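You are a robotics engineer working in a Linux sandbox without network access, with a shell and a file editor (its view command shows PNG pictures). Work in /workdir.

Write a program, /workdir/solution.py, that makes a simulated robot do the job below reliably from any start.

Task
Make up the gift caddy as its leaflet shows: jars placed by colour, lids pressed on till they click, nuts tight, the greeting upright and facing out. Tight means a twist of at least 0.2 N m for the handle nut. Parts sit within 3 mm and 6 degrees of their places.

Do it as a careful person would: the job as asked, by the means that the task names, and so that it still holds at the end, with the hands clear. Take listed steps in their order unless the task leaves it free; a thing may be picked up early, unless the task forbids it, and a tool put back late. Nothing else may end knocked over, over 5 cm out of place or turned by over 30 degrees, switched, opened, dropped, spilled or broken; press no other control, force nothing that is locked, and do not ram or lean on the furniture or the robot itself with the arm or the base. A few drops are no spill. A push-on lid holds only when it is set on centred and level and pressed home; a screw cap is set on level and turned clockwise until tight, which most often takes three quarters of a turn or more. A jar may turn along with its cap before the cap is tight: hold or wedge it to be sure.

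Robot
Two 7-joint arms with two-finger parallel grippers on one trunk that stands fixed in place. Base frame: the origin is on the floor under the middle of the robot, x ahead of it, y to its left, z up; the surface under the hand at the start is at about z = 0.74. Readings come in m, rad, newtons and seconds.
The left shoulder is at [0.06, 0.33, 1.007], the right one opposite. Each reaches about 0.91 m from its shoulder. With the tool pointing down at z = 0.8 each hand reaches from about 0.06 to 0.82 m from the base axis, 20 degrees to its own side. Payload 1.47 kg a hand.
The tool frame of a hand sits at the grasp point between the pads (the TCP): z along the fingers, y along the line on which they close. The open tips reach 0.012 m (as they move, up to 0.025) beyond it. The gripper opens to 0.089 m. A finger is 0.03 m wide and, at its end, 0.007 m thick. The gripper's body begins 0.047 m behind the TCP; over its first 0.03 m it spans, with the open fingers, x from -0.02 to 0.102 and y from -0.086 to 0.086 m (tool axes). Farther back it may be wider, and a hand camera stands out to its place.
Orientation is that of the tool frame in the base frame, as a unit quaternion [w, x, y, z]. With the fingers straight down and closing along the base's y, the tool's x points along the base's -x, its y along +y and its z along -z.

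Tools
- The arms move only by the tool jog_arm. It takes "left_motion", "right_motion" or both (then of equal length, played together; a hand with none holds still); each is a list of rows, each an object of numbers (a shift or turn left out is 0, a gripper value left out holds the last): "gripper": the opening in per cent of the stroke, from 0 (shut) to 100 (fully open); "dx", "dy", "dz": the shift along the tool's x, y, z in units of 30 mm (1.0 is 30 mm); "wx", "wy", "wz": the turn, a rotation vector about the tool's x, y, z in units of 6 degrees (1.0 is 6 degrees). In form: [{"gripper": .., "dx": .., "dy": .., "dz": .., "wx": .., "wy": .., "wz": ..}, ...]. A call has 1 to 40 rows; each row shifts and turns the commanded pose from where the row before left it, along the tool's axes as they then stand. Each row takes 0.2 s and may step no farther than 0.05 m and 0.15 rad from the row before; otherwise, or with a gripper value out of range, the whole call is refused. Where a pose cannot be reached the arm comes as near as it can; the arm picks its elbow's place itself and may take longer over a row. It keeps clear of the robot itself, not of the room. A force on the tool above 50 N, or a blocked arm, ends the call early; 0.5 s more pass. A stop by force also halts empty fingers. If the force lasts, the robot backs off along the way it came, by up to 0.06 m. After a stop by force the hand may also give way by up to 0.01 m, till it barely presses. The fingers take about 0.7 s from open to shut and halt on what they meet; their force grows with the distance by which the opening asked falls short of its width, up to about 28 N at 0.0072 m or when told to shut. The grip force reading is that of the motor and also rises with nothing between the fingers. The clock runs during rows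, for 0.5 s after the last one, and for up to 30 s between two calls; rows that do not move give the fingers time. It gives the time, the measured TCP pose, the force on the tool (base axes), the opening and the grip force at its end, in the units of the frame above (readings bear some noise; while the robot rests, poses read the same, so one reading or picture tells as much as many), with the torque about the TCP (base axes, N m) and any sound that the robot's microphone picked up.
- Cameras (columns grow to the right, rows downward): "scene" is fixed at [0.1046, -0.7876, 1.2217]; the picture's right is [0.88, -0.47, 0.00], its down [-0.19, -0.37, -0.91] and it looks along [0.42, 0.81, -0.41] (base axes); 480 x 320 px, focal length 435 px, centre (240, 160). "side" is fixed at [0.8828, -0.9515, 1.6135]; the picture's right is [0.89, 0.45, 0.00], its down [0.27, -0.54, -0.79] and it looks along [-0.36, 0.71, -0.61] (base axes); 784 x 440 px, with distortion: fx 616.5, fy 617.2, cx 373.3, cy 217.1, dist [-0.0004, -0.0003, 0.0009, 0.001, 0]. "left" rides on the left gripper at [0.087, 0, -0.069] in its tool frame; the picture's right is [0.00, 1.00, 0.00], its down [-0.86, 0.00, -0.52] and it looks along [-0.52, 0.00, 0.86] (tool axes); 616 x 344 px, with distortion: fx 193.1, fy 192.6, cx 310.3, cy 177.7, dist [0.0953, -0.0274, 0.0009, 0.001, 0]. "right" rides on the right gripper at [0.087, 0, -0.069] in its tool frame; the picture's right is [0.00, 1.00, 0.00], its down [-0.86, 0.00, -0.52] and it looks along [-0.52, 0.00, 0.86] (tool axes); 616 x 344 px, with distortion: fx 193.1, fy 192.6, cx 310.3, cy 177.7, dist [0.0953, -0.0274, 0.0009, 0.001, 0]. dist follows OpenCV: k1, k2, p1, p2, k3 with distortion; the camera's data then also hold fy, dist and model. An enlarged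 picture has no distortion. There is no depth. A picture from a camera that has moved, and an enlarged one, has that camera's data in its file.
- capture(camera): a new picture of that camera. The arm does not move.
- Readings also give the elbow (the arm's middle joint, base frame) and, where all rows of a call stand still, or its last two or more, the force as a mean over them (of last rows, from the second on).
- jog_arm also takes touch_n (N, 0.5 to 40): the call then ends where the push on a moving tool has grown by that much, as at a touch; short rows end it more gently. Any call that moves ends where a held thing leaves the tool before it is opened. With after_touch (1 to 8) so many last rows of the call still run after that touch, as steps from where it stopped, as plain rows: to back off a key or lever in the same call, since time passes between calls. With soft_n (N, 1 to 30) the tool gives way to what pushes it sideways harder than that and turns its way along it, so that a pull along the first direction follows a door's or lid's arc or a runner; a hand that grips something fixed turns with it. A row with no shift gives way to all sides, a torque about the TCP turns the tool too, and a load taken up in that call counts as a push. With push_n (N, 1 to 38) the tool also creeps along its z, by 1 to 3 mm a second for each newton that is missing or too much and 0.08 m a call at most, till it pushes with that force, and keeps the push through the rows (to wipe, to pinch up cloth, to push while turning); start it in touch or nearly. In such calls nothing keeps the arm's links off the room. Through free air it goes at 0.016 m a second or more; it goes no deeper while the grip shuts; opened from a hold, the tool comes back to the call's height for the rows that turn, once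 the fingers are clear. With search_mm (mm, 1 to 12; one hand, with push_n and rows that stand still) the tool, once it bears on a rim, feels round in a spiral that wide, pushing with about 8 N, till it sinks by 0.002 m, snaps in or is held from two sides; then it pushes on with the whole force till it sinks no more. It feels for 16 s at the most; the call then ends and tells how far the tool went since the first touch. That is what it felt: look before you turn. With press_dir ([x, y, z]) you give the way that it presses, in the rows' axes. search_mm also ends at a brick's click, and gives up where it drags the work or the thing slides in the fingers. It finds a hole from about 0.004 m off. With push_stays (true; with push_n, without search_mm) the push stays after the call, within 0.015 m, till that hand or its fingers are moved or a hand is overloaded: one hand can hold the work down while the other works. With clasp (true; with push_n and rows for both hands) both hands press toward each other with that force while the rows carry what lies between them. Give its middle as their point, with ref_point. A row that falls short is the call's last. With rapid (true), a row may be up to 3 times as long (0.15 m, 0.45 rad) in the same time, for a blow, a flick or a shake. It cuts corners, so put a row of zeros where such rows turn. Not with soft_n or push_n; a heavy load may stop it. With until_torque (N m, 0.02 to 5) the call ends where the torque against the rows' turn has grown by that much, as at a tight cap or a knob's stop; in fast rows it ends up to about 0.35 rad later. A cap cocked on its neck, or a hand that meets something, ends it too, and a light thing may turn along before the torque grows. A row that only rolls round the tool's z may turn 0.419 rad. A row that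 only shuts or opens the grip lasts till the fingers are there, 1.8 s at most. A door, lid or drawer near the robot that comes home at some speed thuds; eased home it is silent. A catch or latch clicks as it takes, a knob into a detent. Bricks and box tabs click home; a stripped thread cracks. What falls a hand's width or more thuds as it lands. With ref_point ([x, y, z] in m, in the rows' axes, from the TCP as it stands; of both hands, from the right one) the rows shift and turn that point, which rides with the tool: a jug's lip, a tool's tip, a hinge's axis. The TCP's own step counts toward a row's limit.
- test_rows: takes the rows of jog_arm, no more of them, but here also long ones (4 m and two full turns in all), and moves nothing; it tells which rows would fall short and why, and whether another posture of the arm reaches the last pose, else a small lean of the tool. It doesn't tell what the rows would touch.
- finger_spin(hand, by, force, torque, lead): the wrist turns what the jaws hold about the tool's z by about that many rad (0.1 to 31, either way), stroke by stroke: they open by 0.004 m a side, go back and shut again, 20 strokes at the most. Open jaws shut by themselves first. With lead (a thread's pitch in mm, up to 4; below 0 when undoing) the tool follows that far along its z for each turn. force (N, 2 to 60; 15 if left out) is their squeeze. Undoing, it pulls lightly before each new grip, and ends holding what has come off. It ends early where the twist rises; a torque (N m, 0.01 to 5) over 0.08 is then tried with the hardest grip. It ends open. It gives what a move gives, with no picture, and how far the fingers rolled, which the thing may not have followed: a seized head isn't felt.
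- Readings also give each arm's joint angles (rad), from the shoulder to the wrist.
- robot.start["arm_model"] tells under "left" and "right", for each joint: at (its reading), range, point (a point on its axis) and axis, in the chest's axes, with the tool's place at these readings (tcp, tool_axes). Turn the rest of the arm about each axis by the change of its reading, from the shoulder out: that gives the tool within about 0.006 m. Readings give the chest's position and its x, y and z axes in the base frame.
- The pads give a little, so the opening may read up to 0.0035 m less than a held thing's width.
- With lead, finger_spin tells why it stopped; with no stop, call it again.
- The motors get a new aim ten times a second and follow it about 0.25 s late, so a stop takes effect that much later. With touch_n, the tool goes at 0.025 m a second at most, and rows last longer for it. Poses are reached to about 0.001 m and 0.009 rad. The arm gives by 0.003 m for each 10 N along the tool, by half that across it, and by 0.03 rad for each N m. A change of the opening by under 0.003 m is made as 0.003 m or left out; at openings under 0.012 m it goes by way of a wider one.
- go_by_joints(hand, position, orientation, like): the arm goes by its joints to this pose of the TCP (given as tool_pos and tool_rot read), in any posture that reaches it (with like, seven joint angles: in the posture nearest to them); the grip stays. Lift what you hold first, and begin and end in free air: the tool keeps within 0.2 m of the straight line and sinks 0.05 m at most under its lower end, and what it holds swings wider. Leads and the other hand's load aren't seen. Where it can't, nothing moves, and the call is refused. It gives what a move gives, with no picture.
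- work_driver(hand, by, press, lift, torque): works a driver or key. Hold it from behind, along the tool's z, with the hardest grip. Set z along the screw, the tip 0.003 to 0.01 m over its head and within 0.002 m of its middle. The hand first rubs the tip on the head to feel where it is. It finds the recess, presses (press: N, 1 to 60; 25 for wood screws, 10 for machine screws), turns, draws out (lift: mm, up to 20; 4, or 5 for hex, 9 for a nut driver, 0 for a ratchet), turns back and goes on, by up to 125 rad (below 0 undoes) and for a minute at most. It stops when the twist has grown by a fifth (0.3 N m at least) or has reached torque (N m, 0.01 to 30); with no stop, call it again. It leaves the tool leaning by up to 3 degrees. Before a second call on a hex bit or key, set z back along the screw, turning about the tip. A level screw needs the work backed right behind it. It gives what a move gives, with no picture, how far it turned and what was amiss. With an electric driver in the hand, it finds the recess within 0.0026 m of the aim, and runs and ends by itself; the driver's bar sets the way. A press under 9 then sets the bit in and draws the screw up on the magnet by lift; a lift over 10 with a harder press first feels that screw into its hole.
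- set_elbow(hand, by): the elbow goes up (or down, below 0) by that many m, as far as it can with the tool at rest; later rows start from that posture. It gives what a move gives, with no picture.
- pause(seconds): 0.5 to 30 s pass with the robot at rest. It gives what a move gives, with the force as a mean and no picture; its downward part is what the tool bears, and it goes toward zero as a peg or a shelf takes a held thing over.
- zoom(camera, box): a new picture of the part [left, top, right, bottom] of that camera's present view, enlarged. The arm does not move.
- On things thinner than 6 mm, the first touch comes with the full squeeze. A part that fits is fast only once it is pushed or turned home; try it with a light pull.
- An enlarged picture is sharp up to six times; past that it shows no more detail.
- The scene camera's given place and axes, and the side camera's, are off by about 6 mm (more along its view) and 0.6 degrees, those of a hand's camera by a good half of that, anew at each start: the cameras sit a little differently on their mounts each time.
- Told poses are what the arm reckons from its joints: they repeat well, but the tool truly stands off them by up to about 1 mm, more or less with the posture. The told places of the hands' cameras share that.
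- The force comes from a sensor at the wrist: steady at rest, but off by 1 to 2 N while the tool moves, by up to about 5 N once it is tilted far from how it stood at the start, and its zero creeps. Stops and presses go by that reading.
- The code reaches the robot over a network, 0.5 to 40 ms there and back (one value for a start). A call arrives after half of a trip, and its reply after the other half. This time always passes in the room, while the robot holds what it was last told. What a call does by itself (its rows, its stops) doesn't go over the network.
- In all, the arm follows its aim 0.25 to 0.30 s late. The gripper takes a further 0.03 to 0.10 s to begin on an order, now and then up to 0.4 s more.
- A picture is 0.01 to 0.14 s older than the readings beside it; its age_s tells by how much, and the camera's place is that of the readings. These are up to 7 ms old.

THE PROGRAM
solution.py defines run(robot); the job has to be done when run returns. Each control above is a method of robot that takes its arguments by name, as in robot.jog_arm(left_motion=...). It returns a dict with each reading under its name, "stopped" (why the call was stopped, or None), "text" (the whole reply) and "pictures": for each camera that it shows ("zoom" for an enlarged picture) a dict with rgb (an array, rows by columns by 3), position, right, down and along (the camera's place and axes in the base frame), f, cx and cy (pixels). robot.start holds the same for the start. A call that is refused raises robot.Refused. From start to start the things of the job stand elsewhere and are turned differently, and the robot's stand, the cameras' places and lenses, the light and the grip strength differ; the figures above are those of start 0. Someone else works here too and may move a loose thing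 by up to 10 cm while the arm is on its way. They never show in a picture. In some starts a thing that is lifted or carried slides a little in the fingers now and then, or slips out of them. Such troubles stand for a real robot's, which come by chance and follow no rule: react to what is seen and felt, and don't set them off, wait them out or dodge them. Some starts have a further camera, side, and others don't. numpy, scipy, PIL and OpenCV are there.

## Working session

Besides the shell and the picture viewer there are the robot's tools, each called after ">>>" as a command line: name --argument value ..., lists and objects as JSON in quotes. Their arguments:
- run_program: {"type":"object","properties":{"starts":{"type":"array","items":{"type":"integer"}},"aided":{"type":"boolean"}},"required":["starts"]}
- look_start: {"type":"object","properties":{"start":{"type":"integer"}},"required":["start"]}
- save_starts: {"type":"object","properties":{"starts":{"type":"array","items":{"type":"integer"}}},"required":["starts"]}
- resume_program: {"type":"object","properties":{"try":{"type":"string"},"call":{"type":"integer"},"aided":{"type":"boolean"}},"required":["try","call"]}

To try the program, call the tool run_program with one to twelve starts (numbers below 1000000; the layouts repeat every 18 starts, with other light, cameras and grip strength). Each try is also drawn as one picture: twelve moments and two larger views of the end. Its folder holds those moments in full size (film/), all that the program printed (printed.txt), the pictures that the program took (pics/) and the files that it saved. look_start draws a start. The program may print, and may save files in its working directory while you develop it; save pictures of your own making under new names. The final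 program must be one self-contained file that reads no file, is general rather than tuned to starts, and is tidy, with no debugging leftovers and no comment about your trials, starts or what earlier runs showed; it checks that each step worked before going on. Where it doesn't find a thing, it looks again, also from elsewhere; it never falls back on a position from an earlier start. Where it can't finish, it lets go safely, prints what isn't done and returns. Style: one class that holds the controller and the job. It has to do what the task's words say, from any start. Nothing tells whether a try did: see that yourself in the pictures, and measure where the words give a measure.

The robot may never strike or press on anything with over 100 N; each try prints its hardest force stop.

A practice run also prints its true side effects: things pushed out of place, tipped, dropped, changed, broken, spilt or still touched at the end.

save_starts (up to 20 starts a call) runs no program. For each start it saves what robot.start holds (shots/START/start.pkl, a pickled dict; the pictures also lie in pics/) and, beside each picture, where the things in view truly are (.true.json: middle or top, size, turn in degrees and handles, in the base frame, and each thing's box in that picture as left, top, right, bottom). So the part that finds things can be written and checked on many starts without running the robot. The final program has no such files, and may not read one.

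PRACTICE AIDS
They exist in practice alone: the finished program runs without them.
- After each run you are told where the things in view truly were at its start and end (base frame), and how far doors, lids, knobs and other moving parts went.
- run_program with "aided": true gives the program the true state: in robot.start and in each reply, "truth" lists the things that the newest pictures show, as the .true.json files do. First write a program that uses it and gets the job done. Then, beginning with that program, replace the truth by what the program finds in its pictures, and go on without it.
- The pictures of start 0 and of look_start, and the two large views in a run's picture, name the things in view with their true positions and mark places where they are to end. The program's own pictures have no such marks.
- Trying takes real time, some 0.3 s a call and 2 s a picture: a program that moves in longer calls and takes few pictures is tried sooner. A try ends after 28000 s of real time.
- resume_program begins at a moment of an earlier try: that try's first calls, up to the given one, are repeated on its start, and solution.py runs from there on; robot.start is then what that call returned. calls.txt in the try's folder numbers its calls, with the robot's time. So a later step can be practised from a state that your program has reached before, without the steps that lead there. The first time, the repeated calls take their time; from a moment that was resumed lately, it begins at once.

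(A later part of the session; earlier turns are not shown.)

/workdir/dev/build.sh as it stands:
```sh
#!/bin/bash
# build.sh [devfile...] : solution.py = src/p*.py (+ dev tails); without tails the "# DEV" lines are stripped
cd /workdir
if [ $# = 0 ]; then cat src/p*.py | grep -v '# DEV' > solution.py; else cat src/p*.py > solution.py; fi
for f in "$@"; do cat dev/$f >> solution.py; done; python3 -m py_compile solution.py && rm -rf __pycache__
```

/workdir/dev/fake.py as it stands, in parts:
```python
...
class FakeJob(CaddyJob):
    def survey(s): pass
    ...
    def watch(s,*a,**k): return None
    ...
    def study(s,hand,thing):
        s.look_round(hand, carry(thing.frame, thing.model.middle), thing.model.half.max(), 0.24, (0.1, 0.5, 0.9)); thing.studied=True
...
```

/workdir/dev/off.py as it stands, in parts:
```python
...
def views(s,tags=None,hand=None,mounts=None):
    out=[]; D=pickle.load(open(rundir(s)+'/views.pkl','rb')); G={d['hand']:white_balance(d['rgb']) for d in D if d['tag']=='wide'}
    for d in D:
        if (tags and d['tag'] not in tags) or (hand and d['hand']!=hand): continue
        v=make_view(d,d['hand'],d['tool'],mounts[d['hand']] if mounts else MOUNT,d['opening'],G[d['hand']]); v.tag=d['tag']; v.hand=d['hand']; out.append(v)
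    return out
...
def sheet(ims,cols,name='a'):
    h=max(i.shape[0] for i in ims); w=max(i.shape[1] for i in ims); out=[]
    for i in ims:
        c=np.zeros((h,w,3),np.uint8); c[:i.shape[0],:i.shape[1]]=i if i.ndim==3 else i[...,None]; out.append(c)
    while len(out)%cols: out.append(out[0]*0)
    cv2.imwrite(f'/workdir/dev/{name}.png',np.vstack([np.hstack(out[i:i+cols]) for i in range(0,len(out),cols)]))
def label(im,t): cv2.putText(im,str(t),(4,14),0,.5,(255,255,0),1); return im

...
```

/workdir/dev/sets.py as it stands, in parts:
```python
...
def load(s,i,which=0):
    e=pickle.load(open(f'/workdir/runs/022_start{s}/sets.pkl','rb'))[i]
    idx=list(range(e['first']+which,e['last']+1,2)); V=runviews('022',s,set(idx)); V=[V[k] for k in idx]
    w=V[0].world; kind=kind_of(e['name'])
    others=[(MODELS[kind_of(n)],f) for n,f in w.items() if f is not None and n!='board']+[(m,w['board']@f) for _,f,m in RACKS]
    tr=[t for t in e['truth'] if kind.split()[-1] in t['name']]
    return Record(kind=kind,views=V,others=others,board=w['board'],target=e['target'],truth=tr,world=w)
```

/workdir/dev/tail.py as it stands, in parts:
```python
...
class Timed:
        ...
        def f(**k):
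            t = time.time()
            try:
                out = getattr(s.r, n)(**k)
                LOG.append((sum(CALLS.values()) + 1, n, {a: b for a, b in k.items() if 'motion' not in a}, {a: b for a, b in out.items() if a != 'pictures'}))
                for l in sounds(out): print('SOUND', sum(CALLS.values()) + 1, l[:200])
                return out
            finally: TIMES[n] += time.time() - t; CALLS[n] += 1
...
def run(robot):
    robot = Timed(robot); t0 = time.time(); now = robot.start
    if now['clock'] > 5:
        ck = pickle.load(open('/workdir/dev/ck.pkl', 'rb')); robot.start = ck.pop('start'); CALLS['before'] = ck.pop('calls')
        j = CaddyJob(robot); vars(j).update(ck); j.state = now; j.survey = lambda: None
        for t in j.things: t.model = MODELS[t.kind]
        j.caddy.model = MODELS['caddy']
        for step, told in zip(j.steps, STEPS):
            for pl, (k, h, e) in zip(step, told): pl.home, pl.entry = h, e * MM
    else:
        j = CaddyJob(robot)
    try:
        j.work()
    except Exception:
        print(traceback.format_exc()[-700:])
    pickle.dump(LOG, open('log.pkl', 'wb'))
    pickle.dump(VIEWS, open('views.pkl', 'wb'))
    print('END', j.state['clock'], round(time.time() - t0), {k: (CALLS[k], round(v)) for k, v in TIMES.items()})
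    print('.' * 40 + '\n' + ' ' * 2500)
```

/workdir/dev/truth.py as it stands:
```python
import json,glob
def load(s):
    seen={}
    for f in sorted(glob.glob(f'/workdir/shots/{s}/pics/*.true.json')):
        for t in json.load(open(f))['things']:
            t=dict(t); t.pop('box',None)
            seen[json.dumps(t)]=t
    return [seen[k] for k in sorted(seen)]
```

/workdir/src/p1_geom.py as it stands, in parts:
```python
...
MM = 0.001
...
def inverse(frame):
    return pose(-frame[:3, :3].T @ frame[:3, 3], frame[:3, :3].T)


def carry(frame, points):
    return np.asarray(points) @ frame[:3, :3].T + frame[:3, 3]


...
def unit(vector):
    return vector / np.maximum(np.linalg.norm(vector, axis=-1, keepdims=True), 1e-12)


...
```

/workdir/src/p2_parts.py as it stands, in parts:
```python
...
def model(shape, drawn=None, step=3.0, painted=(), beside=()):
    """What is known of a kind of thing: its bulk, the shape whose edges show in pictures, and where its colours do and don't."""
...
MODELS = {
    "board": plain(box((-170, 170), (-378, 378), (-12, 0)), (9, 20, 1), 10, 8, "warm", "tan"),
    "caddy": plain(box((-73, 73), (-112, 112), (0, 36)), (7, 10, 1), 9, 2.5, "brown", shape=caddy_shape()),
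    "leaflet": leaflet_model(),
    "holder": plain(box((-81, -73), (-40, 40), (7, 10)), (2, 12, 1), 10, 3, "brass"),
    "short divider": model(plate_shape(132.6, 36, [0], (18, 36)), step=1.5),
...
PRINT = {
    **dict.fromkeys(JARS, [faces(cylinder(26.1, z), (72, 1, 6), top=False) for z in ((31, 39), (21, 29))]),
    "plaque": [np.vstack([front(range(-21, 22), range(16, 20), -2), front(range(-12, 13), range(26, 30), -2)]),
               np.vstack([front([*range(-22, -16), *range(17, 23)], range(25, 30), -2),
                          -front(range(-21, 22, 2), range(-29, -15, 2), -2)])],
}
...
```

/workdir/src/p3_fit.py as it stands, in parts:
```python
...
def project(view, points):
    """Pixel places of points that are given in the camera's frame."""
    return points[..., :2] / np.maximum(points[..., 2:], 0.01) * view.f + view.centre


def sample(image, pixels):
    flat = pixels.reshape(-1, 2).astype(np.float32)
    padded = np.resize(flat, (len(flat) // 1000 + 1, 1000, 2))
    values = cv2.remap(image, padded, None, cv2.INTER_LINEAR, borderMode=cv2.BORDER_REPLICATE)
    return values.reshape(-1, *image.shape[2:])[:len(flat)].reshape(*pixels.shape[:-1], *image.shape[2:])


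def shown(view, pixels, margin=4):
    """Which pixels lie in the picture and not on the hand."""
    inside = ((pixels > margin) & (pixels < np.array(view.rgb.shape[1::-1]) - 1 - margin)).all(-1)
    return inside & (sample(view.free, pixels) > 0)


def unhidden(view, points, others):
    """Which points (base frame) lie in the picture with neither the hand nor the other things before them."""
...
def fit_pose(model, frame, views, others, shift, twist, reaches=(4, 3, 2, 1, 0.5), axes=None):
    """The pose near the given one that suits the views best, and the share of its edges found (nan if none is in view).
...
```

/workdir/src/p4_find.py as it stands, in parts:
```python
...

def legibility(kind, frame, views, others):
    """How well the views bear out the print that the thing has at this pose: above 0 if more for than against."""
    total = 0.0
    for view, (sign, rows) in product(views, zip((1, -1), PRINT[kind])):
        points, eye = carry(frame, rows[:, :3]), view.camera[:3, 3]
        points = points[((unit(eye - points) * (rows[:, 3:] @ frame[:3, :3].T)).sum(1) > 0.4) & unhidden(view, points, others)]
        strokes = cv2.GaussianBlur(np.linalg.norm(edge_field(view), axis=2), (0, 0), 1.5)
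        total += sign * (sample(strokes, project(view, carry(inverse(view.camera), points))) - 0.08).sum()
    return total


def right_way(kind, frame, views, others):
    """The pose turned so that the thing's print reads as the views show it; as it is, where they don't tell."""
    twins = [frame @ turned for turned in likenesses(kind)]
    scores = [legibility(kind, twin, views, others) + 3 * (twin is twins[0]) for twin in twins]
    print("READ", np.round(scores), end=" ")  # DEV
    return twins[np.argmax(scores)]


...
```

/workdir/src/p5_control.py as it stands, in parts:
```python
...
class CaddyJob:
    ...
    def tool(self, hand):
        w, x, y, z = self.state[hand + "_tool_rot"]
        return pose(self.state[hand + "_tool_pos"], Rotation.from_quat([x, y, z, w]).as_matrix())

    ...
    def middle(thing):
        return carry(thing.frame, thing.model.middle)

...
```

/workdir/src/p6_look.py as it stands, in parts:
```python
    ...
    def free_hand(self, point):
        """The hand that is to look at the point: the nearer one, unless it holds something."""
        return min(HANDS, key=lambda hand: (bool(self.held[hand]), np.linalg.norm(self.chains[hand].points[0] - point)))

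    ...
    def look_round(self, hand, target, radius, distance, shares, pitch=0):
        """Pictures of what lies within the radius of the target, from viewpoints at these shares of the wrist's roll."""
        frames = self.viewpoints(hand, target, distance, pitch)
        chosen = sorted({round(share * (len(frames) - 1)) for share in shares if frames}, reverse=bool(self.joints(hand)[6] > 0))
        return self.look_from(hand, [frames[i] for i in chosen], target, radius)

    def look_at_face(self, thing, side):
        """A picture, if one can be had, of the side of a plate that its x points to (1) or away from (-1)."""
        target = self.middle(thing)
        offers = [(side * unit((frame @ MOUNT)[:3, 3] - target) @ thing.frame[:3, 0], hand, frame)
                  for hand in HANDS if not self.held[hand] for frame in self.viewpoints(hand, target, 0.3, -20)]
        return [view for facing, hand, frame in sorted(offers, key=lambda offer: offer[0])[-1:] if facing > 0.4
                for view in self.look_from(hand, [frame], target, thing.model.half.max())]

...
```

```bash
cd /workdir && cat dev/fake.py dev/parts.py dev/off.py dev/log.sh dev/sets.py
```

```text
from plan import *
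import traceback, builtins
class Refused(Exception): pass
def ik_near(chain,goal,q):
    q=q.copy()
    for _ in range(30):
        tool,points,axes=forward(chain,q)
        miss=np.r_[goal[:3,3]-tool[:3,3],0.3*cv2.Rodrigues(goal[:3,:3]@tool[:3,:3].T)[0].ravel()]
        if np.linalg.norm(miss)<2e-4: return q
        S=np.vstack([np.cross(axes,tool[:3,3]-points).T,0.3*axes.T]); S[:,2]=0
        q=q+S.T@np.linalg.solve(S@S.T+1e-4*np.eye(6),miss)
    return None
class Fake:
    Refused=Refused
    def __init__(s,start):
        s.start=start; s.st={k:v for k,v in start.items() if k!='pictures'}; s.st['stopped']=None; s.width={}; s.notes=[]; s.n=0
    def attach(s,j): s.j=j; s.aim={h:j.tool(h) for h in HANDS}
    def put(s,h):
        a=s.aim[h]; x,y,z,w=Rotation.from_matrix(a[:3,:3]).as_quat()
        s.st[h+'_tool_pos']=a[:3,3].tolist(); s.st[h+'_tool_rot']=[w,x,y,z]
    def note(s,t):
        fr=[f.name for f in traceback.extract_stack() if 'job' in f.filename][2:]
        t=t+' @'+'>'.join(fr[:4])
        if not s.notes or s.notes[-1].split('@')[1]!=t.split('@')[1]: s.notes.append(t); j=s.j; j.out+=f' <{t}>'
    def jog_arm(s,**k):
        s.st=dict(s.st); s.n+=1; j=s.j
        for h in HANDS:
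            for row in k.get(h+'_motion',[]):
                v=np.array([row.get(a,0) for a in('dx','dy','dz','wx','wy','wz')])*([.03]*3+[np.radians(6)]*3)
                if np.linalg.norm(v[:3])>.05 or np.linalg.norm(v[3:])>.15: raise Refused(f'row too long {v}')
                s.aim[h]=s.aim[h]@nudge(v); s.st['clock']+=max(.2,np.linalg.norm(v[:3])/.025 if 'touch_n' in k else 0)
                if 'gripper' in row: s.st[h+'_opening']=max(row['gripper']/100*STROKE,s.width.get(h,0) if row['gripper']==0 else 0); s.st['clock']+=.6
                if not v.any(): continue
                q=ik_near(j.chains[h],s.aim[h],np.array(s.st[h+'_joint angles']))
                if q is None or (q<j.chains[h].limits[:,0]).any() or (q>j.chains[h].limits[:,1]).any(): s.note(f'{h} IK {q if q is None else q.round(2)}')
                if q is not None: s.st[h+'_joint angles']=q.tolist()
                if j.board.frame is not None and s.check:
                    ob=j.obstacles()+j.bodies(OTHER[h],s.aim[OTHER[h]])[:1]
                    g=[gap(b,f,ob,0.002) for b,f in j.bodies(h,s.aim[h])]
                    if min(g)<(-.001 if "touch_n" in k else .0005) and not s.quiet: s.note(f'{h} gap {np.round(np.array(g)*1e3,1)}')
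            s.put(h)
        s.st['clock']+=.5
        return s.st
    def go_by_joints(s,hand,position,orientation,like):
        s.st=dict(s.st); s.st[hand+'_joint angles']=like; s.st['clock']+=1; s.n+=1; return s.st
    check=True; quiet=False
class FakeJob(CaddyJob):
    def survey(s): pass
    def picture(s,hand,points=None,border=0): return Record(tool=s.tool(hand),hand=hand)
    def confirm(s,*a,**k): return True
    def track(s,*a,**k): return True
    def watch(s,*a,**k): return None
    def measure_load(s,*a,**k): return False
    def study(s,hand,thing):
        s.look_round(hand, carry(thing.frame, thing.model.middle), thing.model.half.max(), 0.24, (0.1, 0.5, 0.9)); thing.studied=True
    def grip(s,hand,thing,grasp):
        s.robot.width[hand]=grasp.width; CaddyJob.grip(s,hand,thing,grasp); s.robot.width[hand]=0
        s.out+=f" {hand[0]}{round(180-lean(s.aim[hand])) or ''}"
    def lower(s,hand,goal,entry):
        s.robot.quiet=True; s.jog(hand,s.through(hand,[goal]),touch_n=4); s.robot.quiet=False; return True
    def press(s,hand,lid): pass
    def tighten(s,hand,nut,place): pass
    def hand_over(s,*a): s.out+='>H'; return CaddyJob.hand_over(s,*a)
    def deliver(s,hand,thing,put):
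        if put.place not in s.open_places(): s.out+='>rest'
        return CaddyJob.deliver(s,hand,thing,put)
    def recover(s): raise
def fakejob(s):
    b=job(s); r=Fake(b.robot.start); j=FakeJob(r); r.attach(j); j.out=''
    j.board.frame,j.caddy.frame,j.leaflet.frame,j.racks=b.board.frame,b.caddy.frame,b.leaflet.frame,b.racks
    for t,u in zip(j.things,b.things): t.frame=u.frame
    return j
def quiet(*a,**k): pass
import off; off.print=quiet; off.checkpoint=quiet
def go(j,until=None):
    last=None; t0=time.time()
    try:
        while j.open_places() and not (until and until(j)):
            p=j.open_places()
            if p[0].kind[-3:]!=last: last=p[0].kind[-3:]; j.out+=' | '+last
            j.advance(p)
            if time.time()-t0>400: j.out+=' SLOW'; break
    except RuntimeError as e:
        j.out+=f' FAIL {e} @'+'>'.join(f.name for f in traceback.extract_tb(e.__traceback__)[1:] if 'job' in f.filename)
    return j.out+f" clock {j.state['clock']:.0f} cpu {time.time()-t0:.0f}"
if __name__=='__main__':
    for s in map(int,sys.argv[1:]):
        j=fakejob(s)
        for h in HANDS: j.park(h)
        print(s,go(j),flush=True)
from off import *
M=pickle.load(open('mounts.pkl','rb'))
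NAME={'yellow jar':'plain roll jar','green jar':'seaweed roll jar','orange jar':'chilli roll jar','lid':'jar lid','bar':'carrying bar','nut':'handle nut'}
W={'green jar':2,'yellow jar':2,'orange jar':2,'lid':6,'bar':1,'nut':2}
ims=[]; world={}
for s in map(int,sys.argv[1:]) if sys.argv[1:] else range(18):
    t0=time.time(); T=truth(s); b=M[s]['board']; vs=views(s,['wide','tile'],None,M[s])
    others=[(MODELS['caddy'],M[s]['leftcaddy'])]
    F=find_parts(vs,W,b[:3,3]+[0,.08,0],.5,others,b); out=f'{s}: {len(F)}'; world[s]=F
    for kind,f2 in F:
            m=MODELS[kind]; c=carry(f2,m.middle)
            t=min([t for t in T if t['name']==NAME[kind]],key=lambda t:np.linalg.norm(c-t['centre'])); e=(c-t['centre'])*1e3
            if kind=='lid' and np.linalg.norm(e)>40:
                if lean(f2)>3: out+=f' (lean {lean(f2):.0f})'
                continue
            if np.abs(e).max()>2 or abs(lean(f2)-t['tilt'])>4: out+=f" {kind[:3]}{e.round(1)}{lean(f2):.0f}/{t['tilt']}"
            if t['tilt']==90: out+=f' mouth{f2[:2,2].round(1)} {mouth_first(f2,vs):.0f}'
    print(out,round(time.time()-t0),'s')
    ims.append(label(draw(views(s,['wide'],'left',M[s])[0],[(MODELS[k],f) for k,f in F]),s)[:270])
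sheet(ims,3)
if not sys.argv[1:]: pickle.dump(world,open('world.pkl','wb'))
import glob,pickle,sys,json,time
sys.path.insert(0,'/workdir/dev')
import truth as _t
for _f in sorted(glob.glob('/workdir/src/p[1-4]*.py')): exec(compile(open(_f).read(),_f,'exec'))
import os; _t2='/tmp/job%d.py'%os.getpid(); open(_t2,'w').write(''.join(open(_f).read() for _f in sorted(glob.glob('/workdir/src/p[5-9]*.py'))))
exec(compile(open(_t2).read(),_t2,'exec'))
def show(a,b): return str(np.r_[(a[:3, 3] - b[:3, 3]) * 1e3, np.degrees(turn_vector(a @ inverse(b)))].round(1).tolist()).replace(',', '')
def rundir(s): return [d for d in sorted(glob.glob(f'/workdir/runs/*_start{s}')) if d.split('/')[-1][:3] in('009','010','011')][-1]
def views(s,tags=None,hand=None,mounts=None):
    out=[]; D=pickle.load(open(rundir(s)+'/views.pkl','rb')); G={d['hand']:white_balance(d['rgb']) for d in D if d['tag']=='wide'}
    for d in D:
        if (tags and d['tag'] not in tags) or (hand and d['hand']!=hand): continue
        v=make_view(d,d['hand'],d['tool'],mounts[d['hand']] if mounts else MOUNT,d['opening'],G[d['hand']]); v.tag=d['tag']; v.hand=d['hand']; out.append(v)
    return out
truth=_t.load
def draw(v,items,k=1,img=None):
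    im=cv2.resize((v.rgb if img is None else img)[...,::-1].copy(),None,fx=k,fy=k,interpolation=cv2.INTER_CUBIC)
    for it in items:
        m,fr=it[:2]; col=it[2] if len(it)>2 else (255,255,0)
        p,_=visible_edges(m,fr,v,[])
        for q in (project(v,carry(inverse(v.camera)@fr,p))+.5)*k-.5: im[min(int(round(q[1])),im.shape[0]-1),min(int(round(q[0])),im.shape[1]-1)]=col
    return im
def sheet(ims,cols,name='a'):
    h=max(i.shape[0] for i in ims); w=max(i.shape[1] for i in ims); out=[]
    for i in ims:
        c=np.zeros((h,w,3),np.uint8); c[:i.shape[0],:i.shape[1]]=i if i.ndim==3 else i[...,None]; out.append(c)
    while len(out)%cols: out.append(out[0]*0)
    cv2.imwrite(f'/workdir/dev/{name}.png',np.vstack([np.hstack(out[i:i+cols]) for i in range(0,len(out),cols)]))
def label(im,t): cv2.putText(im,str(t),(4,14),0,.5,(255,255,0),1); return im

def true_caddy(s):
    t=[t for t in truth(s) if 'caddy' in t['name']][0]
    return pose(np.array(t['centre'])-[0,0,.073])@spin(2,t['yaw']+90)@pose((.0045,0,0))
def err(a,b):
    d=inverse(b)@a; return np.r_[(a[:3,3]-b[:3,3])*1e3,np.degrees(turn_vector(d))].round(1)
np.set_printoptions(suppress=True,linewidth=200)
def runviews(run,s,only=None):
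    d=glob.glob(f'/workdir/runs/{run}_start{s}')[0]; D=pickle.load(open(d+'/views.pkl','rb')); fs=sorted(glob.glob(d+'/pics/*_zoom.png'),key=lambda f:int(f.split('/')[-1].split('_')[0]))
    fs=fs[len(fs)-len(D):]; out=[None]
    for f,e in zip(fs,D):
        if only and len(out) not in only: out.append(None); continue
        v=make_view({**e,'rgb':cv2.imread(f)[...,::-1].copy()},e['hand'],e['tool'],e['mount'],e['opening'],e['gains']); v.world=e['world']; v.held=e['held']; v.opening=e['opening']; v.call=e.get('call'); out.append(v)
    return out
def kind_of(n): return n if n in MODELS else n.rsplit(' ',1)[0]
def drawworld(v,k=1):
    it=[(MODELS[kind_of(n)],f) for n,f in v.world.items() if f is not None and not (v.held and v.held[0]==n)]
    if v.held: it.append((MODELS[kind_of(v.held[0])],v.tool@v.held[1],(0,255,0)))
    return draw(v,it,k)
#!/bin/bash
# log.sh run_dir_prefix : the printed text, compact
for d in /workdir/runs/$1*; do echo "== $d"; grep -v '^ *$' $d/printed.txt | sed 's/-0\.0\b/0/g; s/\b0\.0\b/0/g; s/stopped in //' | cut -c1-${W:-230}; done
from off import *
STARTS=(3,5,10,13,14,22,32)
def load(s,i,which=0):
    e=pickle.load(open(f'/workdir/runs/022_start{s}/sets.pkl','rb'))[i]
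    idx=list(range(e['first']+which,e['last']+1,2)); V=runviews('022',s,set(idx)); V=[V[k] for k in idx]
    w=V[0].world; kind=kind_of(e['name'])
    others=[(MODELS[kind_of(n)],f) for n,f in w.items() if f is not None and n!='board']+[(m,w['board']@f) for _,f,m in RACKS]
    tr=[t for t in e['truth'] if kind.split()[-1] in t['name']]
    return Record(kind=kind,views=V,others=others,board=w['board'],target=e['target'],truth=tr,world=w)
```

```bash
cd /workdir && cat dev/plan.py && cat src/p3_fit.py
```

```text
from off import *
M=pickle.load(open('/workdir/dev/mounts.pkl','rb')); W=pickle.load(open('/workdir/dev/world.pkl','rb')); L=pickle.load(open('/workdir/dev/leaf.pkl','rb'))
def show(a,b): return ''
def job(s):
    j=CaddyJob(Record(start=pickle.load(open(f'/workdir/shots/{s}/start.pkl','rb'))))
    j.board.frame=b=M[s]['board']; j.caddy.frame=M[s]['leftcaddy']; j.leaflet.frame=L[s]
    j.racks=[Record(name=f'rack {i}',model=m,frame=b@f) for i,(_,f,m) in enumerate(RACKS)]
    for k,f in W[s]+[(k,b@f) for k,f,_ in RACKS]:
        next(t for t in j.things if t.kind==k and t.frame is None).frame=f
    return j
def play(j,limit=400):
    t0=time.time(); out=''; last=None
    while j.open_places():
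        places=j.open_places()
        if places[0].kind[-3:]!=last: out+=' | '+places[0].kind[-3:]; last=places[0].kind[-3:]
        t1=time.time(); c=j.choose(places)
        if c is None:
            out+=f' FAIL{[p.name for p in places]}({time.time()-t1:.0f}s)'
            for p in places:
                t=next(t for t in j.things if t.kind==p.kind and t.home is None); t.frame=j.goal(p); t.home=inverse(j.caddy.frame)@t.frame; p.thing=t
                if p in j.steps[2]: j.steps[3][j.steps[2].index(p)].anchor=t
            continue
        thing,p=c; hand=p.hand; tool=thing.frame@p.turned@p.grasp.frame
        out+=f" {hand[0]}{round(180-lean(tool)) or ''}"+(f'({p.total:.0f})' if p.total>4 else ''); put=p.put
        thing.grasp=p.grasp; thing.in_hand=inverse(p.grasp.frame); j.held[hand]=thing
        while put.place is None:
            j.held[hand]=None; hand=OTHER[hand]; j.held[hand]=thing; thing.grasp=put.second; thing.in_hand=inverse(put.second.frame); out+='>H'
            put=j.replan(hand,thing,places)
        j.held[hand]=None
        if put.place in places:
            thing.frame=j.goal(put.place); thing.home=inverse(j.caddy.frame)@thing.frame; put.place.thing=thing
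            if put.place in j.steps[2]: j.steps[3][j.steps[2].index(put.place)].anchor=thing
        else:
            thing.frame=put.place.anchor.frame@put.place.lies; out+='>rest'+('L' if lean(thing.frame)>45 else '')
        if time.time()-t1>4: out+=f'[{time.time()-t1:.0f}s]'
        if time.time()-t0>limit: out+='SLOW'; break
    return out+f' {time.time()-t0:.0f}s'
if __name__=='__main__':
  for s in map(int,sys.argv[1:]):
    print(s,play(job(s)),flush=True)
# ---------------------------------------------------------------- fitting shapes to pictures

def make_view(shot, hand, tool, mount, opening, gains):
    """An undistorted picture with its camera's pose and the pixels that the hand itself leaves free."""
    rgb = np.asarray(shot["rgb"])
    tone = cv2.GaussianBlur(np.sqrt(rgb.astype(np.float32) / 255 + 0.02), (0, 0), 0.7)
    grain = max(float(np.median(np.linalg.norm(np.diff(tone, axis=1), axis=2))), 0.002)
    view = Record(rgb=rgb, tone=tone, grain=grain, f=shot["f"], centre=np.array([shot["cx"], shot["cy"]]) - 0.5,
                  hand=hand, tool=tool, camera=tool @ mount, free=np.ones(rgb.shape[:2], np.uint8), gains=gains, maps={})
    body = hand_at(opening + 0.002).shape
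    for solid in [body[0], *body[6:]]:
        corners = carry(inverse(mount), rim(solid, 1.5 * MM))
        cv2.fillConvexPoly(view.free, cv2.convexHull(np.round(project(view, corners)).astype(np.int32)), 0)
    return view


def project(view, points):
    """Pixel places of points that are given in the camera's frame."""
    return points[..., :2] / np.maximum(points[..., 2:], 0.01) * view.f + view.centre


def sample(image, pixels):
    flat = pixels.reshape(-1, 2).astype(np.float32)
    padded = np.resize(flat, (len(flat) // 1000 + 1, 1000, 2))
    values = cv2.remap(image, padded, None, cv2.INTER_LINEAR, borderMode=cv2.BORDER_REPLICATE)
    return values.reshape(-1, *image.shape[2:])[:len(flat)].reshape(*pixels.shape[:-1], *image.shape[2:])


def shown(view, pixels, margin=4):
    """Which pixels lie in the picture and not on the hand."""
    inside = ((pixels > margin) & (pixels < np.array(view.rgb.shape[1::-1]) - 1 - margin)).all(-1)
    return inside & (sample(view.free, pixels) > 0)


def unhidden(view, points, others):
    """Which points (base frame) lie in the picture with neither the hand nor the other things before them."""
    local = carry(inverse(view.camera), points)
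    seen = shown(view, project(view, local)) & (local[:, 2] > 0.02)
    for other, frame in others:
        back = inverse(frame)
        seen[seen] = ~hides(other.shape, carry(back, points[seen]), carry(back, view.camera[:3, 3]))
    return seen


def visible_edges(model, frame, view, others):
    """The model's edge points and their directions, as far as the view shows them."""
    eye = carry(inverse(frame), view.camera[:3, 3])
    sides = outline(model.drawn, eye, model.step)
    points, tangents = (np.vstack(pair) for pair in zip(model.edges, sides))
    seen = ~hides(model.drawn, points, eye)
    seen &= np.linalg.norm(np.cross(unit(eye - points), tangents), axis=1) > 0.15
    seen[seen] = unhidden(view, carry(frame, points[seen]), others)
    return points[seen], tangents[seen]


def edge_normals(view, to_camera, points, tangents):
    pixels = project(view, carry(to_camera, points))
    along = unit(project(view, carry(to_camera, points + 0.1 * MM * tangents)) - pixels)
    return pixels, along[..., ::-1] * (1, -1)


def nearest_edges(view, pixels, normals, reach):
    """For each pixel, how far along its normal the picture's edge lies, and how clear that is (0 to 1)."""
    steps = np.arange(-np.ceil(2 * reach) - 2, np.ceil(2 * reach) + 2.1, 0.5)
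    line = pixels[:, None] + normals[:, None] * steps[:, None]
    along = normals[:, None, ::-1] * (-1, 1)
    profile = sum(sample(view.tone, line + shift * along) for shift in (-1.5, 0, 1.5)) / 3
    slope = np.linalg.norm(profile[:, 2:] - profile[:, :-2], axis=2)
    before, middle, after = slope[:, :-2], slope[:, 1:-1], slope[:, 2:]
    steps = steps[2:-2]
    clear = np.clip(middle / (middle + 4 * view.grain) * 1.25 - 0.25, 0, 1)
    best = ((middle >= before) & (middle > after)) * np.sqrt(middle) * clear * np.exp(-0.5 * (steps / reach) ** 2)
    at = np.arange(len(pixels)), best.argmax(1)
    fine = 0.25 * (after[at] - before[at]) / np.maximum(2 * middle[at] - before[at] - after[at], 1e-6)
    return steps[at[1]] + np.clip(fine, -0.5, 0.5), clear[at] * (best[at] > 0)


def fit_edges(sightings, placed, spread, reaches):
    """Adjust some figures till the models' edges lie on the pictures' edges.

    sightings: (view, model, other things) for each picture; placed(figures) gives for each of them the poses
    of the camera and of the model. The figures start at zero and are expected within `spread` of it; each
    round looks for edges within its reach (mm). Each camera may also point a little off, as the arm's posture has it.
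    Returns the figures and, for each sighting, the share of the model's edges that were found.
    """
    count = len(spread)
    spread = np.r_[spread, np.full(3 * len(sightings), 0.0015)]
    figures = np.zeros(len(spread))

    def pointed(values):
        return [(camera @ pose(rotation=turn(off)), frame)
                for (camera, frame), off in zip(placed(values[:count]), values[count:].reshape(-1, 3))]

    for reach in reaches:
        marks = []
        for (view, model, others), (camera, frame) in zip(sightings, pointed(figures)):
            view = Record(**{**vars(view), "camera": camera})
            points, tangents = visible_edges(model, frame, view, others)
            pixels, normals = edge_normals(view, inverse(camera) @ frame, points, tangents)
            per_mm = view.f * MM / max(carry(inverse(camera) @ frame, model.middle)[2], 0.05)
            fine = max(1.0, 0.3 * per_mm)
            offsets, clear = nearest_edges(view, pixels, normals, max(fine, reach * per_mm))
            marks.append(Record(view=view, points=points, normals=normals / fine, clear=clear,
                                goals=pixels + normals * offsets[:, None],
                                reach=np.full(len(points), max(1.0, reach * per_mm / fine))))

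        def misses(values):
            return [((project(m.view, carry(inverse(camera) @ frame, m.points)) - m.goals) * m.normals).sum(1)
                    for m, (camera, frame) in zip(marks, pointed(values))]

        miss = np.concatenate(misses(figures))
        clear, reach = np.concatenate([m.clear for m in marks]), np.concatenate([m.reach for m in marks])
        slopes = np.stack([(np.concatenate(misses(figures + 1e-5 * row)) - miss) / 1e-5
                           for row in block_diag(np.eye(count), np.tile(np.eye(3), len(marks)))], 1)
        owner = np.repeat(np.eye(len(marks)), [len(m.points) for m in marks], 0)
        slopes = np.hstack([slopes[:, :count], np.tile(slopes[:, count:], len(marks)) * np.repeat(owner, 3, 1)])
        change = np.zeros(len(spread))
        for scale in np.geomspace(reach, np.maximum(0.4, reach / 4), 6) if len(miss) else ():
            weight = 0.25 * clear / (1 + ((miss + slopes @ change) / scale) ** 2) ** 2 / scale ** 2
            change = -np.linalg.solve((slopes.T * weight) @ slopes + np.diag(spread ** -2.0),
                                      (slopes.T * weight) @ miss + figures / spread ** 2)
        figures = figures + change
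    found = [np.mean((np.abs(miss) < 1.0) & (m.clear > 0.25)) if len(miss) >= 10 else np.nan
             for m, miss in zip(marks, misses(figures))]
    return figures[:count], np.array(found)


def fit_pose(model, frame, views, others, shift, twist, reaches=(4, 3, 2, 1, 0.5), axes=None):
    """The pose near the given one that suits the views best, and the share of its edges found (nan if none is in view).

    It is expected within `shift` (mm) along and `twist` (degrees) about each of the base's or the given axes.
    """
    pivot = pose(carry(frame, model.middle), axes)

    def moved(figures):
        return pivot @ nudge(figures) @ inverse(pivot) @ frame

    figures, found = fit_edges([(view, model, others) for view in views],
                               lambda values: [(view.camera, moved(values)) for view in views],
                               np.r_[np.array(shift) * MM, np.radians(twist)], reaches)
    return moved(figures), np.nan if np.isnan(found).all() else np.nanmean(found)


def align(view, model, frame, others):
    """Turn the view's camera a little, so that a known thing shows in its place. Returns the share of its edges found."""
    def turned(figures):
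        return view.camera @ pose(rotation=turn(figures))

    figures, found = fit_edges([(view, model, others)], lambda values: [(turned(values), frame)], (0.005, 0.005, 0.003),
                               (5, 3, 2, 1, 0.5))
    if found[0] > 0.4:
        view.camera = turned(figures)
    return np.nan_to_num(found[0])


def edge_field(view, blur=0):
    """The picture's edges, blurred by so many pixels. Each is the cosine and sine of twice its normal's angle."""
    if 0 not in view.maps:
        across, down = (cv2.Sobel(view.tone, cv2.CV_32F, *order, scale=1 / 8) for order in ((1, 0), (0, 1)))
        doubled = np.dstack([(across ** 2 - down ** 2).sum(2), 2 * (across * down).sum(2)])
        size = np.sqrt(np.linalg.norm(doubled, axis=2))
        ridge = cv2.Canny(*((slope * 20 / view.grain).astype(np.int16) for slope in (across, down)), 25, 45, L2gradient=True)
        view.maps[0] = unit(doubled) * ((ridge > 0) * view.free * size / (size + 2 * view.grain))[..., None].astype(np.float32)
    if blur not in view.maps:
        view.maps[blur] = cv2.GaussianBlur(view.maps[0], (0, 0), blur) * 2.5 * blur
    return view.maps[blur]


def edge_support(view, points, tangents, blur):
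    """How well (up to 1) the picture's edges run along the tangents at these points, all in the camera's frame."""
    pixels = project(view, points)
    x, y = np.moveaxis(unit(tangents[..., :2] * points[..., 2:] - points[..., :2] * tangents[..., 2:]), -1, 0)
    width = np.clip(round(blur * view.f / max(np.median(points[..., 2]), 0.05)), 1, 12)
    field = sample(edge_field(view, int(width)), pixels)
    return np.clip(field[..., 0] * (y * y - x * x) - 2 * field[..., 1] * x * y, -0.3, 1)


def fit_load(model, tool, in_hand, views, others):
    """How a thing truly lies in the hand, and the share of its edges found. It may have slid and turned between the pads."""
    slides = np.array([at(x, 0, z + 12) @ spin(1, pitch) @ at(0, 0, -12) for x in range(-16, 17, 2) for z in range(-8, 21, 2)
                       for pitch in range(-27, 28, 3)])
    frames, scores = tool @ slides @ in_hand, np.zeros(len(slides))
    for view in views:
        points, tangents = (values[::3] for values in visible_edges(model, tool @ in_hand, view, others))
        change = (inverse(view.camera) @ frames).astype(np.float32)
        turns = change[:, :3, :3].transpose(0, 2, 1)
        if len(points) > 3:
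            scores += edge_support(view, points @ turns + change[:, None, :3, 3], tangents @ turns, 1.2 * MM).mean(1)
    fits = [fit_pose(model, frame, views, others, (2, 0.4, 2), (0.3, 2, 0.3), (4, 3, 2, 1, 0.5, 0.3), tool)
            for frame in (tool @ in_hand, frames[scores.argmax()])]
    frame, found = fits[fits[1][1] > fits[0][1] + 0.06]
    return inverse(tool) @ frame, found


def fit_mount(views, caddy, others):
    """How the camera truly sits on the hand, from its views of the caddy. Also the caddy's pose and the share found."""
    def solved(figures):
        return MOUNT @ nudge(figures[:6]), caddy @ nudge(figures[6:])

    def placed(figures):
        mount, frame = solved(figures)
        return [(view.tool @ mount, frame) for view in views]

    spread = np.r_[np.full(3, 4 * MM), np.full(3, 0.012), 8 * MM, 8 * MM, 0.02 * MM, 0.001, 0.001, 0.03]
    figures, found = fit_edges([(view, MODELS["caddy"], others) for view in views], placed, spread,
                               (7, 6, 5, 4, 3, 2, 1, 0.5, 0.3))
    return *solved(figures), float(np.min(np.nan_to_num(found)))
```

```bash
cd /workdir && python3 - <<'E'
import re
s=open('dev/fake.py').read()
s=s.replace("    def survey(s): pass\n","    def survey(s,a): pass\n")
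s=s.replace("""    def watch(s,*a,**k): return None
""","""    def watch(s,*a,**k): return None
    def picture_of(s,hand,thing,border=0): return Record(tool=s.tool(hand),hand=hand)
""")
s=s.replace("""    def study(s,hand,thing):
        s.look_round(hand, carry(thing.frame, thing.model.middle), thing.model.half.max(), 0.24, (0.1, 0.5, 0.9)); thing.studied=True
""","""    def study(s,thing):
        m=s.middle(thing); v=s.look_round(s.free_hand(m), m, thing.model.half.max(), 0.24, (0.05, 0.35, 0.65, 0.95)); s.out+=f' S{len(v)}'
        if thing.kind=='plaque': s.out+=f'+{len(s.look_at_face(thing, -1) or s.look_at_face(thing, 1))}'
        thing.studied=True
""")
s=s.replace("for t,u in zip(j.things,b.things): t.frame=u.frame","for t,u in zip(j.things,b.things): t.frame=u.frame; t.studied=t.kind!='plaque'")
open('dev/fake.py','w').write(s)
s=open('dev/tail.py').read()
s=s.replace("j.survey = lambda: None","j.survey = lambda attempt: None")
open('dev/tail.py','w').write(s)
E
dev/build.sh tail.py && cd dev && (timeout 500 python3 fake.py 0 8 > /tmp/f1.txt 2>&1 & timeout 500 python3 fake.py 3 4 > /tmp/f2.txt 2>&1; wait; cat /tmp/f1.txt /tmp/f2.txt)
```

```text
0  | der r r r13 | jar l l l l l l15>H r54 | lid l l l l l l | bar r | nut r r10>rest S4 l | que S4+1 r12 S4+1 clock 817 cpu 42
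8  | der r r r13 | jar l l l l l l10 | lid l l l l l17 l20 | bar r | nut r r | que S4+1 r12 S4+1 clock 712 cpu 15
3  | der r r r13 | jar l l l l l l10 | lid l l l l l l5>rest S4 l | bar r | nut r r>rest S4 l | que S4+1 r12 S4+1 clock 814 cpu 23
4  | der r r r13 | jar l l l l l l10 | lid l l l l l l | bar r29 | nut r r | que S4+1 r12 S4+1 clock 704 cpu 15
```

```bash
cd /workdir/dev && sed -i "s/ {mouth_first(f2,vs):.0f}'/ '/; s/^if not sys.argv\[1:\]: pickle.dump(world.*$//" parts.py && (timeout 550 python3 parts.py 0 1 2 3 4 5 6 7 8 > /tmp/f1.txt 2>&1 & timeout 550 python3 parts.py 9 10 11 12 13 14 15 16 17 > /tmp/f2.txt 2>&1; wait; cat /tmp/f1.txt /tmp/f2.txt)
```

```text
READ [ 9. -3.] READ [-2.  2.] 0: 15 mouth[ 1.  -0.1]  12 s
READ [ 36. -32.] READ [ 21. -16.] READ [ 17. -13.] 1: 15 (lean 22) 13 s
READ [ 6. -1.] 2: 15 lid[-0.8  0.5 -1. ]6/0 mouth[0.1 1. ]  nut[1.1 0.4 0.7]32/28 16 s
READ [-10.  12.] 3: 15 13 s
READ [ 6. -3.] 4: 15 12 s
5: 15 ora[ 1.1 -2.1 -0. ]0/0 gre[ 0.3 -2.4 -0.1]0/0 16 s
READ [ 9. -6.] 6: 15 mouth[-0.1  1. ]  10 s
READ [4. 2.] 7: 15 mouth[-0.1  1. ]  13 s
8: 15 lid[-0.9  0.5 -1.7]17/23 (lean 19) nut[ 1.8 -2.7  1.5]21/29 10 s
READ [-16.  18.] READ [ 6. -2.] 9: 15 (lean 20) mouth[ 1. -0.]  mouth[-1.   0.1]  nut[-0.   0.9  3.3]35/28 16 s
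10: 15 lid[-0.8  0.2 -9.9]0/24 12 s
READ [-11.  18.] 11: 15 mouth[ 0. -1.]  12 s
READ [14. -7.] 12: 15 mouth[0. 1.]  10 s
READ [ 5. -1.] READ [ 25. -22.] 13: 15 (lean 23) mouth[0.1 1. ]  10 s
READ [10. -6.] 14: 15 16 s
READ [ 6. -3.] READ [ 4. -0.] 15: 15 mouth[0. 1.]  15 s
READ [-6. 10.] READ [0. 2.] 16: 15 mouth[-1.  -0.1]  14 s
READ [-8. 11.] 17: 15 nut[1.2 0.8 2.4]35/28 13 s
```

```bash
cd /workdir/dev && python3 - <<'E'
import pickle,numpy as np,truth
W=pickle.load(open('world.pkl','rb'))
for s in range(18):
    print(s,[(k[:3],f[:2,2].round(1).tolist()) for k,f in W[s] if 'jar' in k and f[2,2]<.5],[ {a:b for a,b in t.items() if a not in('box',)} for t in truth.load(s) if 'jar' in t['name'] and t['tilt']>80][:1])
E
```

```text
0 [('yel', [1.0, -0.1])] [{'name': 'plain roll jar', 'centre': [0.733, 0.359, 0.765], 'size': [0.052, 0.052, 0.06], 'yaw': -95.0, 'tilt': 90, 'foot_top_z': [0.735, 0.796]}]
1 [] []
2 [('yel', [0.1, 1.0])] [{'name': 'plain roll jar', 'centre': [0.605, 0.565, 0.765], 'size': [0.052, 0.052, 0.06], 'yaw': 174.0, 'tilt': 90, 'foot_top_z': [0.735, 0.796]}]
3 [] []
4 [] []
5 [] []
6 [('yel', [-0.1, 1.0])] [{'name': 'plain roll jar', 'centre': [0.717, 0.514, 0.765], 'size': [0.052, 0.052, 0.06], 'yaw': -177.0, 'tilt': 90, 'foot_top_z': [0.729, 0.802]}]
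7 [('yel', [-0.1, 1.0])] [{'name': 'plain roll jar', 'centre': [0.695, 0.464, 0.765], 'size': [0.052, 0.052, 0.06], 'yaw': -177.0, 'tilt': 90, 'foot_top_z': [0.729, 0.802]}]
8 [] []
9 [('ora', [1.0, -0.0]), ('yel', [1.0, -0.1])] [{'name': 'chilli roll jar', 'centre': [0.723, 0.352, 0.765], 'size': [0.052, 0.052, 0.06], 'yaw': 90.0, 'tilt': 90, 'foot_top_z': [0.735, 0.796]}]
10 [] []
11 [('yel', [-0.0, 1.0])] [{'name': 'plain roll jar', 'centre': [0.708, 0.463, 0.766], 'size': [0.052, 0.052, 0.06], 'yaw': 2.0, 'tilt': 90, 'foot_top_z': [0.73, 0.802]}]
12 [('yel', [0.0, 1.0])] [{'name': 'plain roll jar', 'centre': [0.714, 0.466, 0.765], 'size': [0.052, 0.052, 0.06], 'yaw': 179.0, 'tilt': 90, 'foot_top_z': [0.729, 0.802]}]
13 [('yel', [0.1, 1.0])] [{'name': 'plain roll jar', 'centre': [0.761, 0.465, 0.766], 'size': [0.052, 0.052, 0.06], 'yaw': -5.0, 'tilt': 90, 'foot_top_z': [0.737, 0.795]}]
14 [] []
15 [('gre', [0.0, 1.0])] [{'name': 'seaweed roll jar', 'centre': [0.507, 0.466, 0.765], 'size': [0.052, 0.052, 0.06], 'yaw': 179.0, 'tilt': 90, 'foot_top_z': [0.735, 0.796]}]
16 [('yel', [1.0, 0.1])] [{'name': 'plain roll jar', 'centre': [0.713, 0.388, 0.765], 'size': [0.052, 0.052, 0.06], 'yaw': 95.0, 'tilt': 90, 'foot_top_z': [0.735, 0.796]}]
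17 [] []
```

```bash
cd /workdir/dev && cat > t.py <<'E'
from off import *
M=pickle.load(open('mounts.pkl','rb')); W=pickle.load(open('world.pkl','rb'))
ims=[]
for s in (0,2,6,7,9,11,12,13,15,16):
    vs=views(s,['wide','tile'],None,M[s])
    for k,f in W[s]:
        if 'jar' in k and f[2,2]<.5:
            f,_=fit_pose(MODELS[k],f,vs,[],(4,4,.3),(.01,.01,6))
            g=right_way(k,f,vs,[]); c=carry(g,MODELS[k].middle)
            best=sorted([v for v in vs if shown(v,project(v,carry(inverse(v.camera),c[None])),20).all()],key=lambda v:-v.f/np.linalg.norm(v.camera[:3,3]-c))
            v=best[0]; p=project(v,carry(inverse(v.camera),c)); q=project(v,carry(inverse(v.camera)@g,(0,0,.066)))
            r=int(.045*v.f/np.linalg.norm(v.camera[:3,3]-c)); im=v.rgb[...,::-1].copy()
            cv2.circle(im,tuple(q.round().astype(int).tolist()),2,(255,0,0),-1)
            im=cv2.getRectSubPix(im,(2*r,2*r),tuple(p.tolist())); ims.append(label(cv2.resize(im,(300,300),interpolation=cv2.INTER_CUBIC),f'{s} {len(best)} r{r}'))
sheet(ims,4)
E
python3 t.py
```

```text
READ [ 9. -3.] READ [ 7. -1.] READ [ 9. -6.] READ [4. 3.] READ [ 6. -2.] READ [-16.  18.] READ [-11.  18.] READ [14. -6.] READ [ 5. -1.] READ [ 4. -1.] READ [-6. 10.] 
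```

View /workdir/dev/a.png

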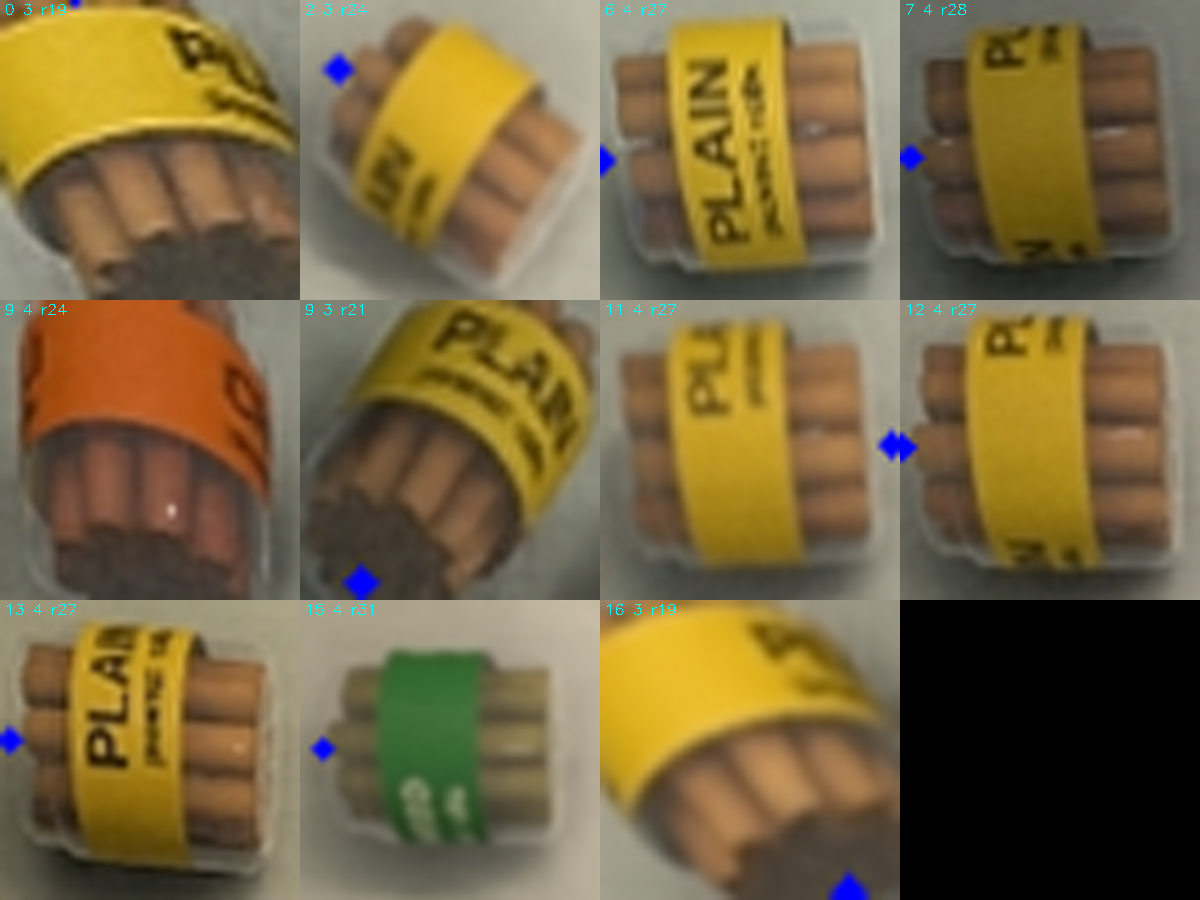

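```bash
cd /workdir && grep -n -A18 "def mouth_first" old/src_022/p4_find.py; grep -l "STUDY" runs/*/printed.txt | tr '\n' ' '; grep -h -o "\[[0-9]*\] STUDY [a-z]* jar.*" runs/021*/printed.txt | head; grep -n "STUDY" runs/021*/printed.txt | cut -c1-200 | head -20
```

```text
141:def mouth_first(frame, views):
142-    """Above 0 if a lying jar's z points to its mouth: the label's large letters stand on that side."""
143-    heights = np.linspace(1, 9, 9)[:, None, None] * MM * UP
144-    ring = np.array([(np.cos(a), np.sin(a), 0) for a in np.radians(range(0, 360, 3))])
145-    balance = 0.0
146-    for view in views:
147-        change = inverse(view.camera) @ frame
148-        facing = -(unit(carry(change, 0.026 * ring + MODELS[JARS[0]].middle)) * (ring @ change[:3, :3].T)).sum(1)
149-        for side in (-1, 1):
150-            pixels = project(view, carry(change, 0.026 * ring[facing > 0.4] + (np.mean(LABEL_Z) * MM * UP + side * heights)))
151-            tones = sample(view.tone, pixels)
152-            balance += side * (np.maximum(np.linalg.norm(np.diff(tones, axis=1), axis=2) - 2 * view.grain, 0)
153-                               * shown(view, pixels)[:, 1:]).sum()
154-    return balance
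155-
156-
157-def settle(kind, frame, views, others, board):
158-    """The exact pose of a thing that rests near the given pose, and the share of its edges that show there."""
159-    model = MODELS[kind]
```

```bash
cd /workdir && python3 - <<'E'
s=open('src/p4_find.py').read()
a=s.index('def legibility'); b=s.index('def right_way')
s=s[:a]+'''def legibility(kind, frame, views, others):
    """How well the views bear out the print that the thing has at this pose: above 0 if more for than against.

    Print shows as changes of tone along its lines.
    """
    total = 0.0
    for view, (sign, rows) in product(views, zip((1, -1), PRINT[kind])):
        points, normals = carry(frame, rows[:, :3]), rows[:, 3:] @ frame[:3, :3].T
        seen = ((unit(view.camera[:3, 3] - points) * normals).sum(1) > 0.4) & unhidden(view, points, others)
        along = 0.5 * MM * np.cross(frame[:3, 2], normals[seen])
        before, after = (sample(view.tone, project(view, carry(inverse(view.camera), points[seen] + step))) for step in (-along, along))
        total += sign * (np.clip(np.linalg.norm(after - before, axis=1) - 2 * view.grain, 0, 0.1) - 0.004).sum()
    return total


'''+s[b:]
s=s.replace("+ 3 * (twin is twins[0])","+ 0.1 * (twin is twins[0])").replace("np.round(scores)","np.round(scores, 1)")
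open('src/p4_find.py','w').write(s)
E
cd dev; python3 t.py; echo; cat loc.py; python3 - <<'E'
import pickle
for s in (3,5,10,13,14,22,32):
    print(s,[(i,e['name']) for i,e in enumerate(pickle.load(open(f'/workdir/runs/022_start{s}/sets.pkl','rb'))) if 'jar' in e['name'] or 'plaque' in e['name']])
E
```

```text
READ [ 3.3 -3.3] READ [ 2.8 -2.7] READ [ 12.5 -12.4] READ [ 3.2 -3.2] READ [ 2.2 -2.2] READ [ 4.7 -5.1] READ [ 3.9 -3.9] READ [ 2.9 -2.8] READ [ 9.3 -9.1] READ [ 0.5 -0.5] READ [ 1.8 -1.6] 
from sets import *
import off
verbose=len(sys.argv)>1 and sys.argv[-1]=='v'
if not verbose: off.print=lambda *a,**k:None
def one(s,i):
    d=load(s,i); t=time.time(); m=MODELS[d.kind]; oth=d.others+[(MODELS['board'],d.board),(TABLE,d.board)]
    G=guesses(d.kind,d.views,d.target,.15,oth,d.board); t1=time.time()
    f=locate(d.kind,G,d.views,oth); t2=time.time()
    if f is None: print(s,i,d.kind,'NONE',len(G)); return d,None
    c=carry(f,m.middle); tr=min(d.truth,key=lambda t:np.linalg.norm(c-t['centre'])) if d.truth else None
    e=np.linalg.norm(c-tr['centre'])*1e3 if tr else 999; print(f'{s}/{i}',d.kind[-3:],f'e{e:.1f}' if e<40 else '',round(lean(f)),tr['tilt'] if e<40 else '',end=' | ',flush=True)
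    return d,f
if __name__=='__main__':
  ims=[]
  for a in sys.argv[1:]:
    if a=='v': continue
    s=int(a.split('/')[0])
    for i in [int(a.split('/')[1])] if '/' in a else range(8):
        d,f=one(s,i); v=d.views[1]; m=MODELS[d.kind]
        c=d.target if f is None else carry(f,m.middle); K=2 if m.half.max()<.05 and f is not None else 1
        im=draw(v,[(m,f)] if f is not None else [],K); ims.append(label(cv2.getRectSubPix(im,(200,200),tuple(map(float,K*project(v,carry(inverse(v.camera),c))))),f'{s}/{i} {"" if f is None else round(lean(f))}'))
  pickle.dump(ims,open(f'/tmp/ims{sys.argv[1].replace("/","_")}.pkl','wb')); sheet(ims,8)
3 [(1, 'yellow jar 4'), (4, 'plaque 18'), (5, 'green jar 6')]
5 [(1, 'green jar 5'), (4, 'plaque 18'), (5, 'yellow jar 4')]
10 [(1, 'green jar 6'), (4, 'plaque 18'), (5, 'yellow jar 4')]
13 [(1, 'green jar 6'), (4, 'plaque 18'), (5, 'yellow jar 3')]
14 [(1, 'yellow jar 4'), (4, 'plaque 18'), (5, 'orange jar 7')]
22 [(1, 'yellow jar 4'), (4, 'plaque 18'), (5, 'orange jar 8')]
32 [(1, 'yellow jar 4'), (4, 'plaque 18'), (5, 'green jar 6')]
```

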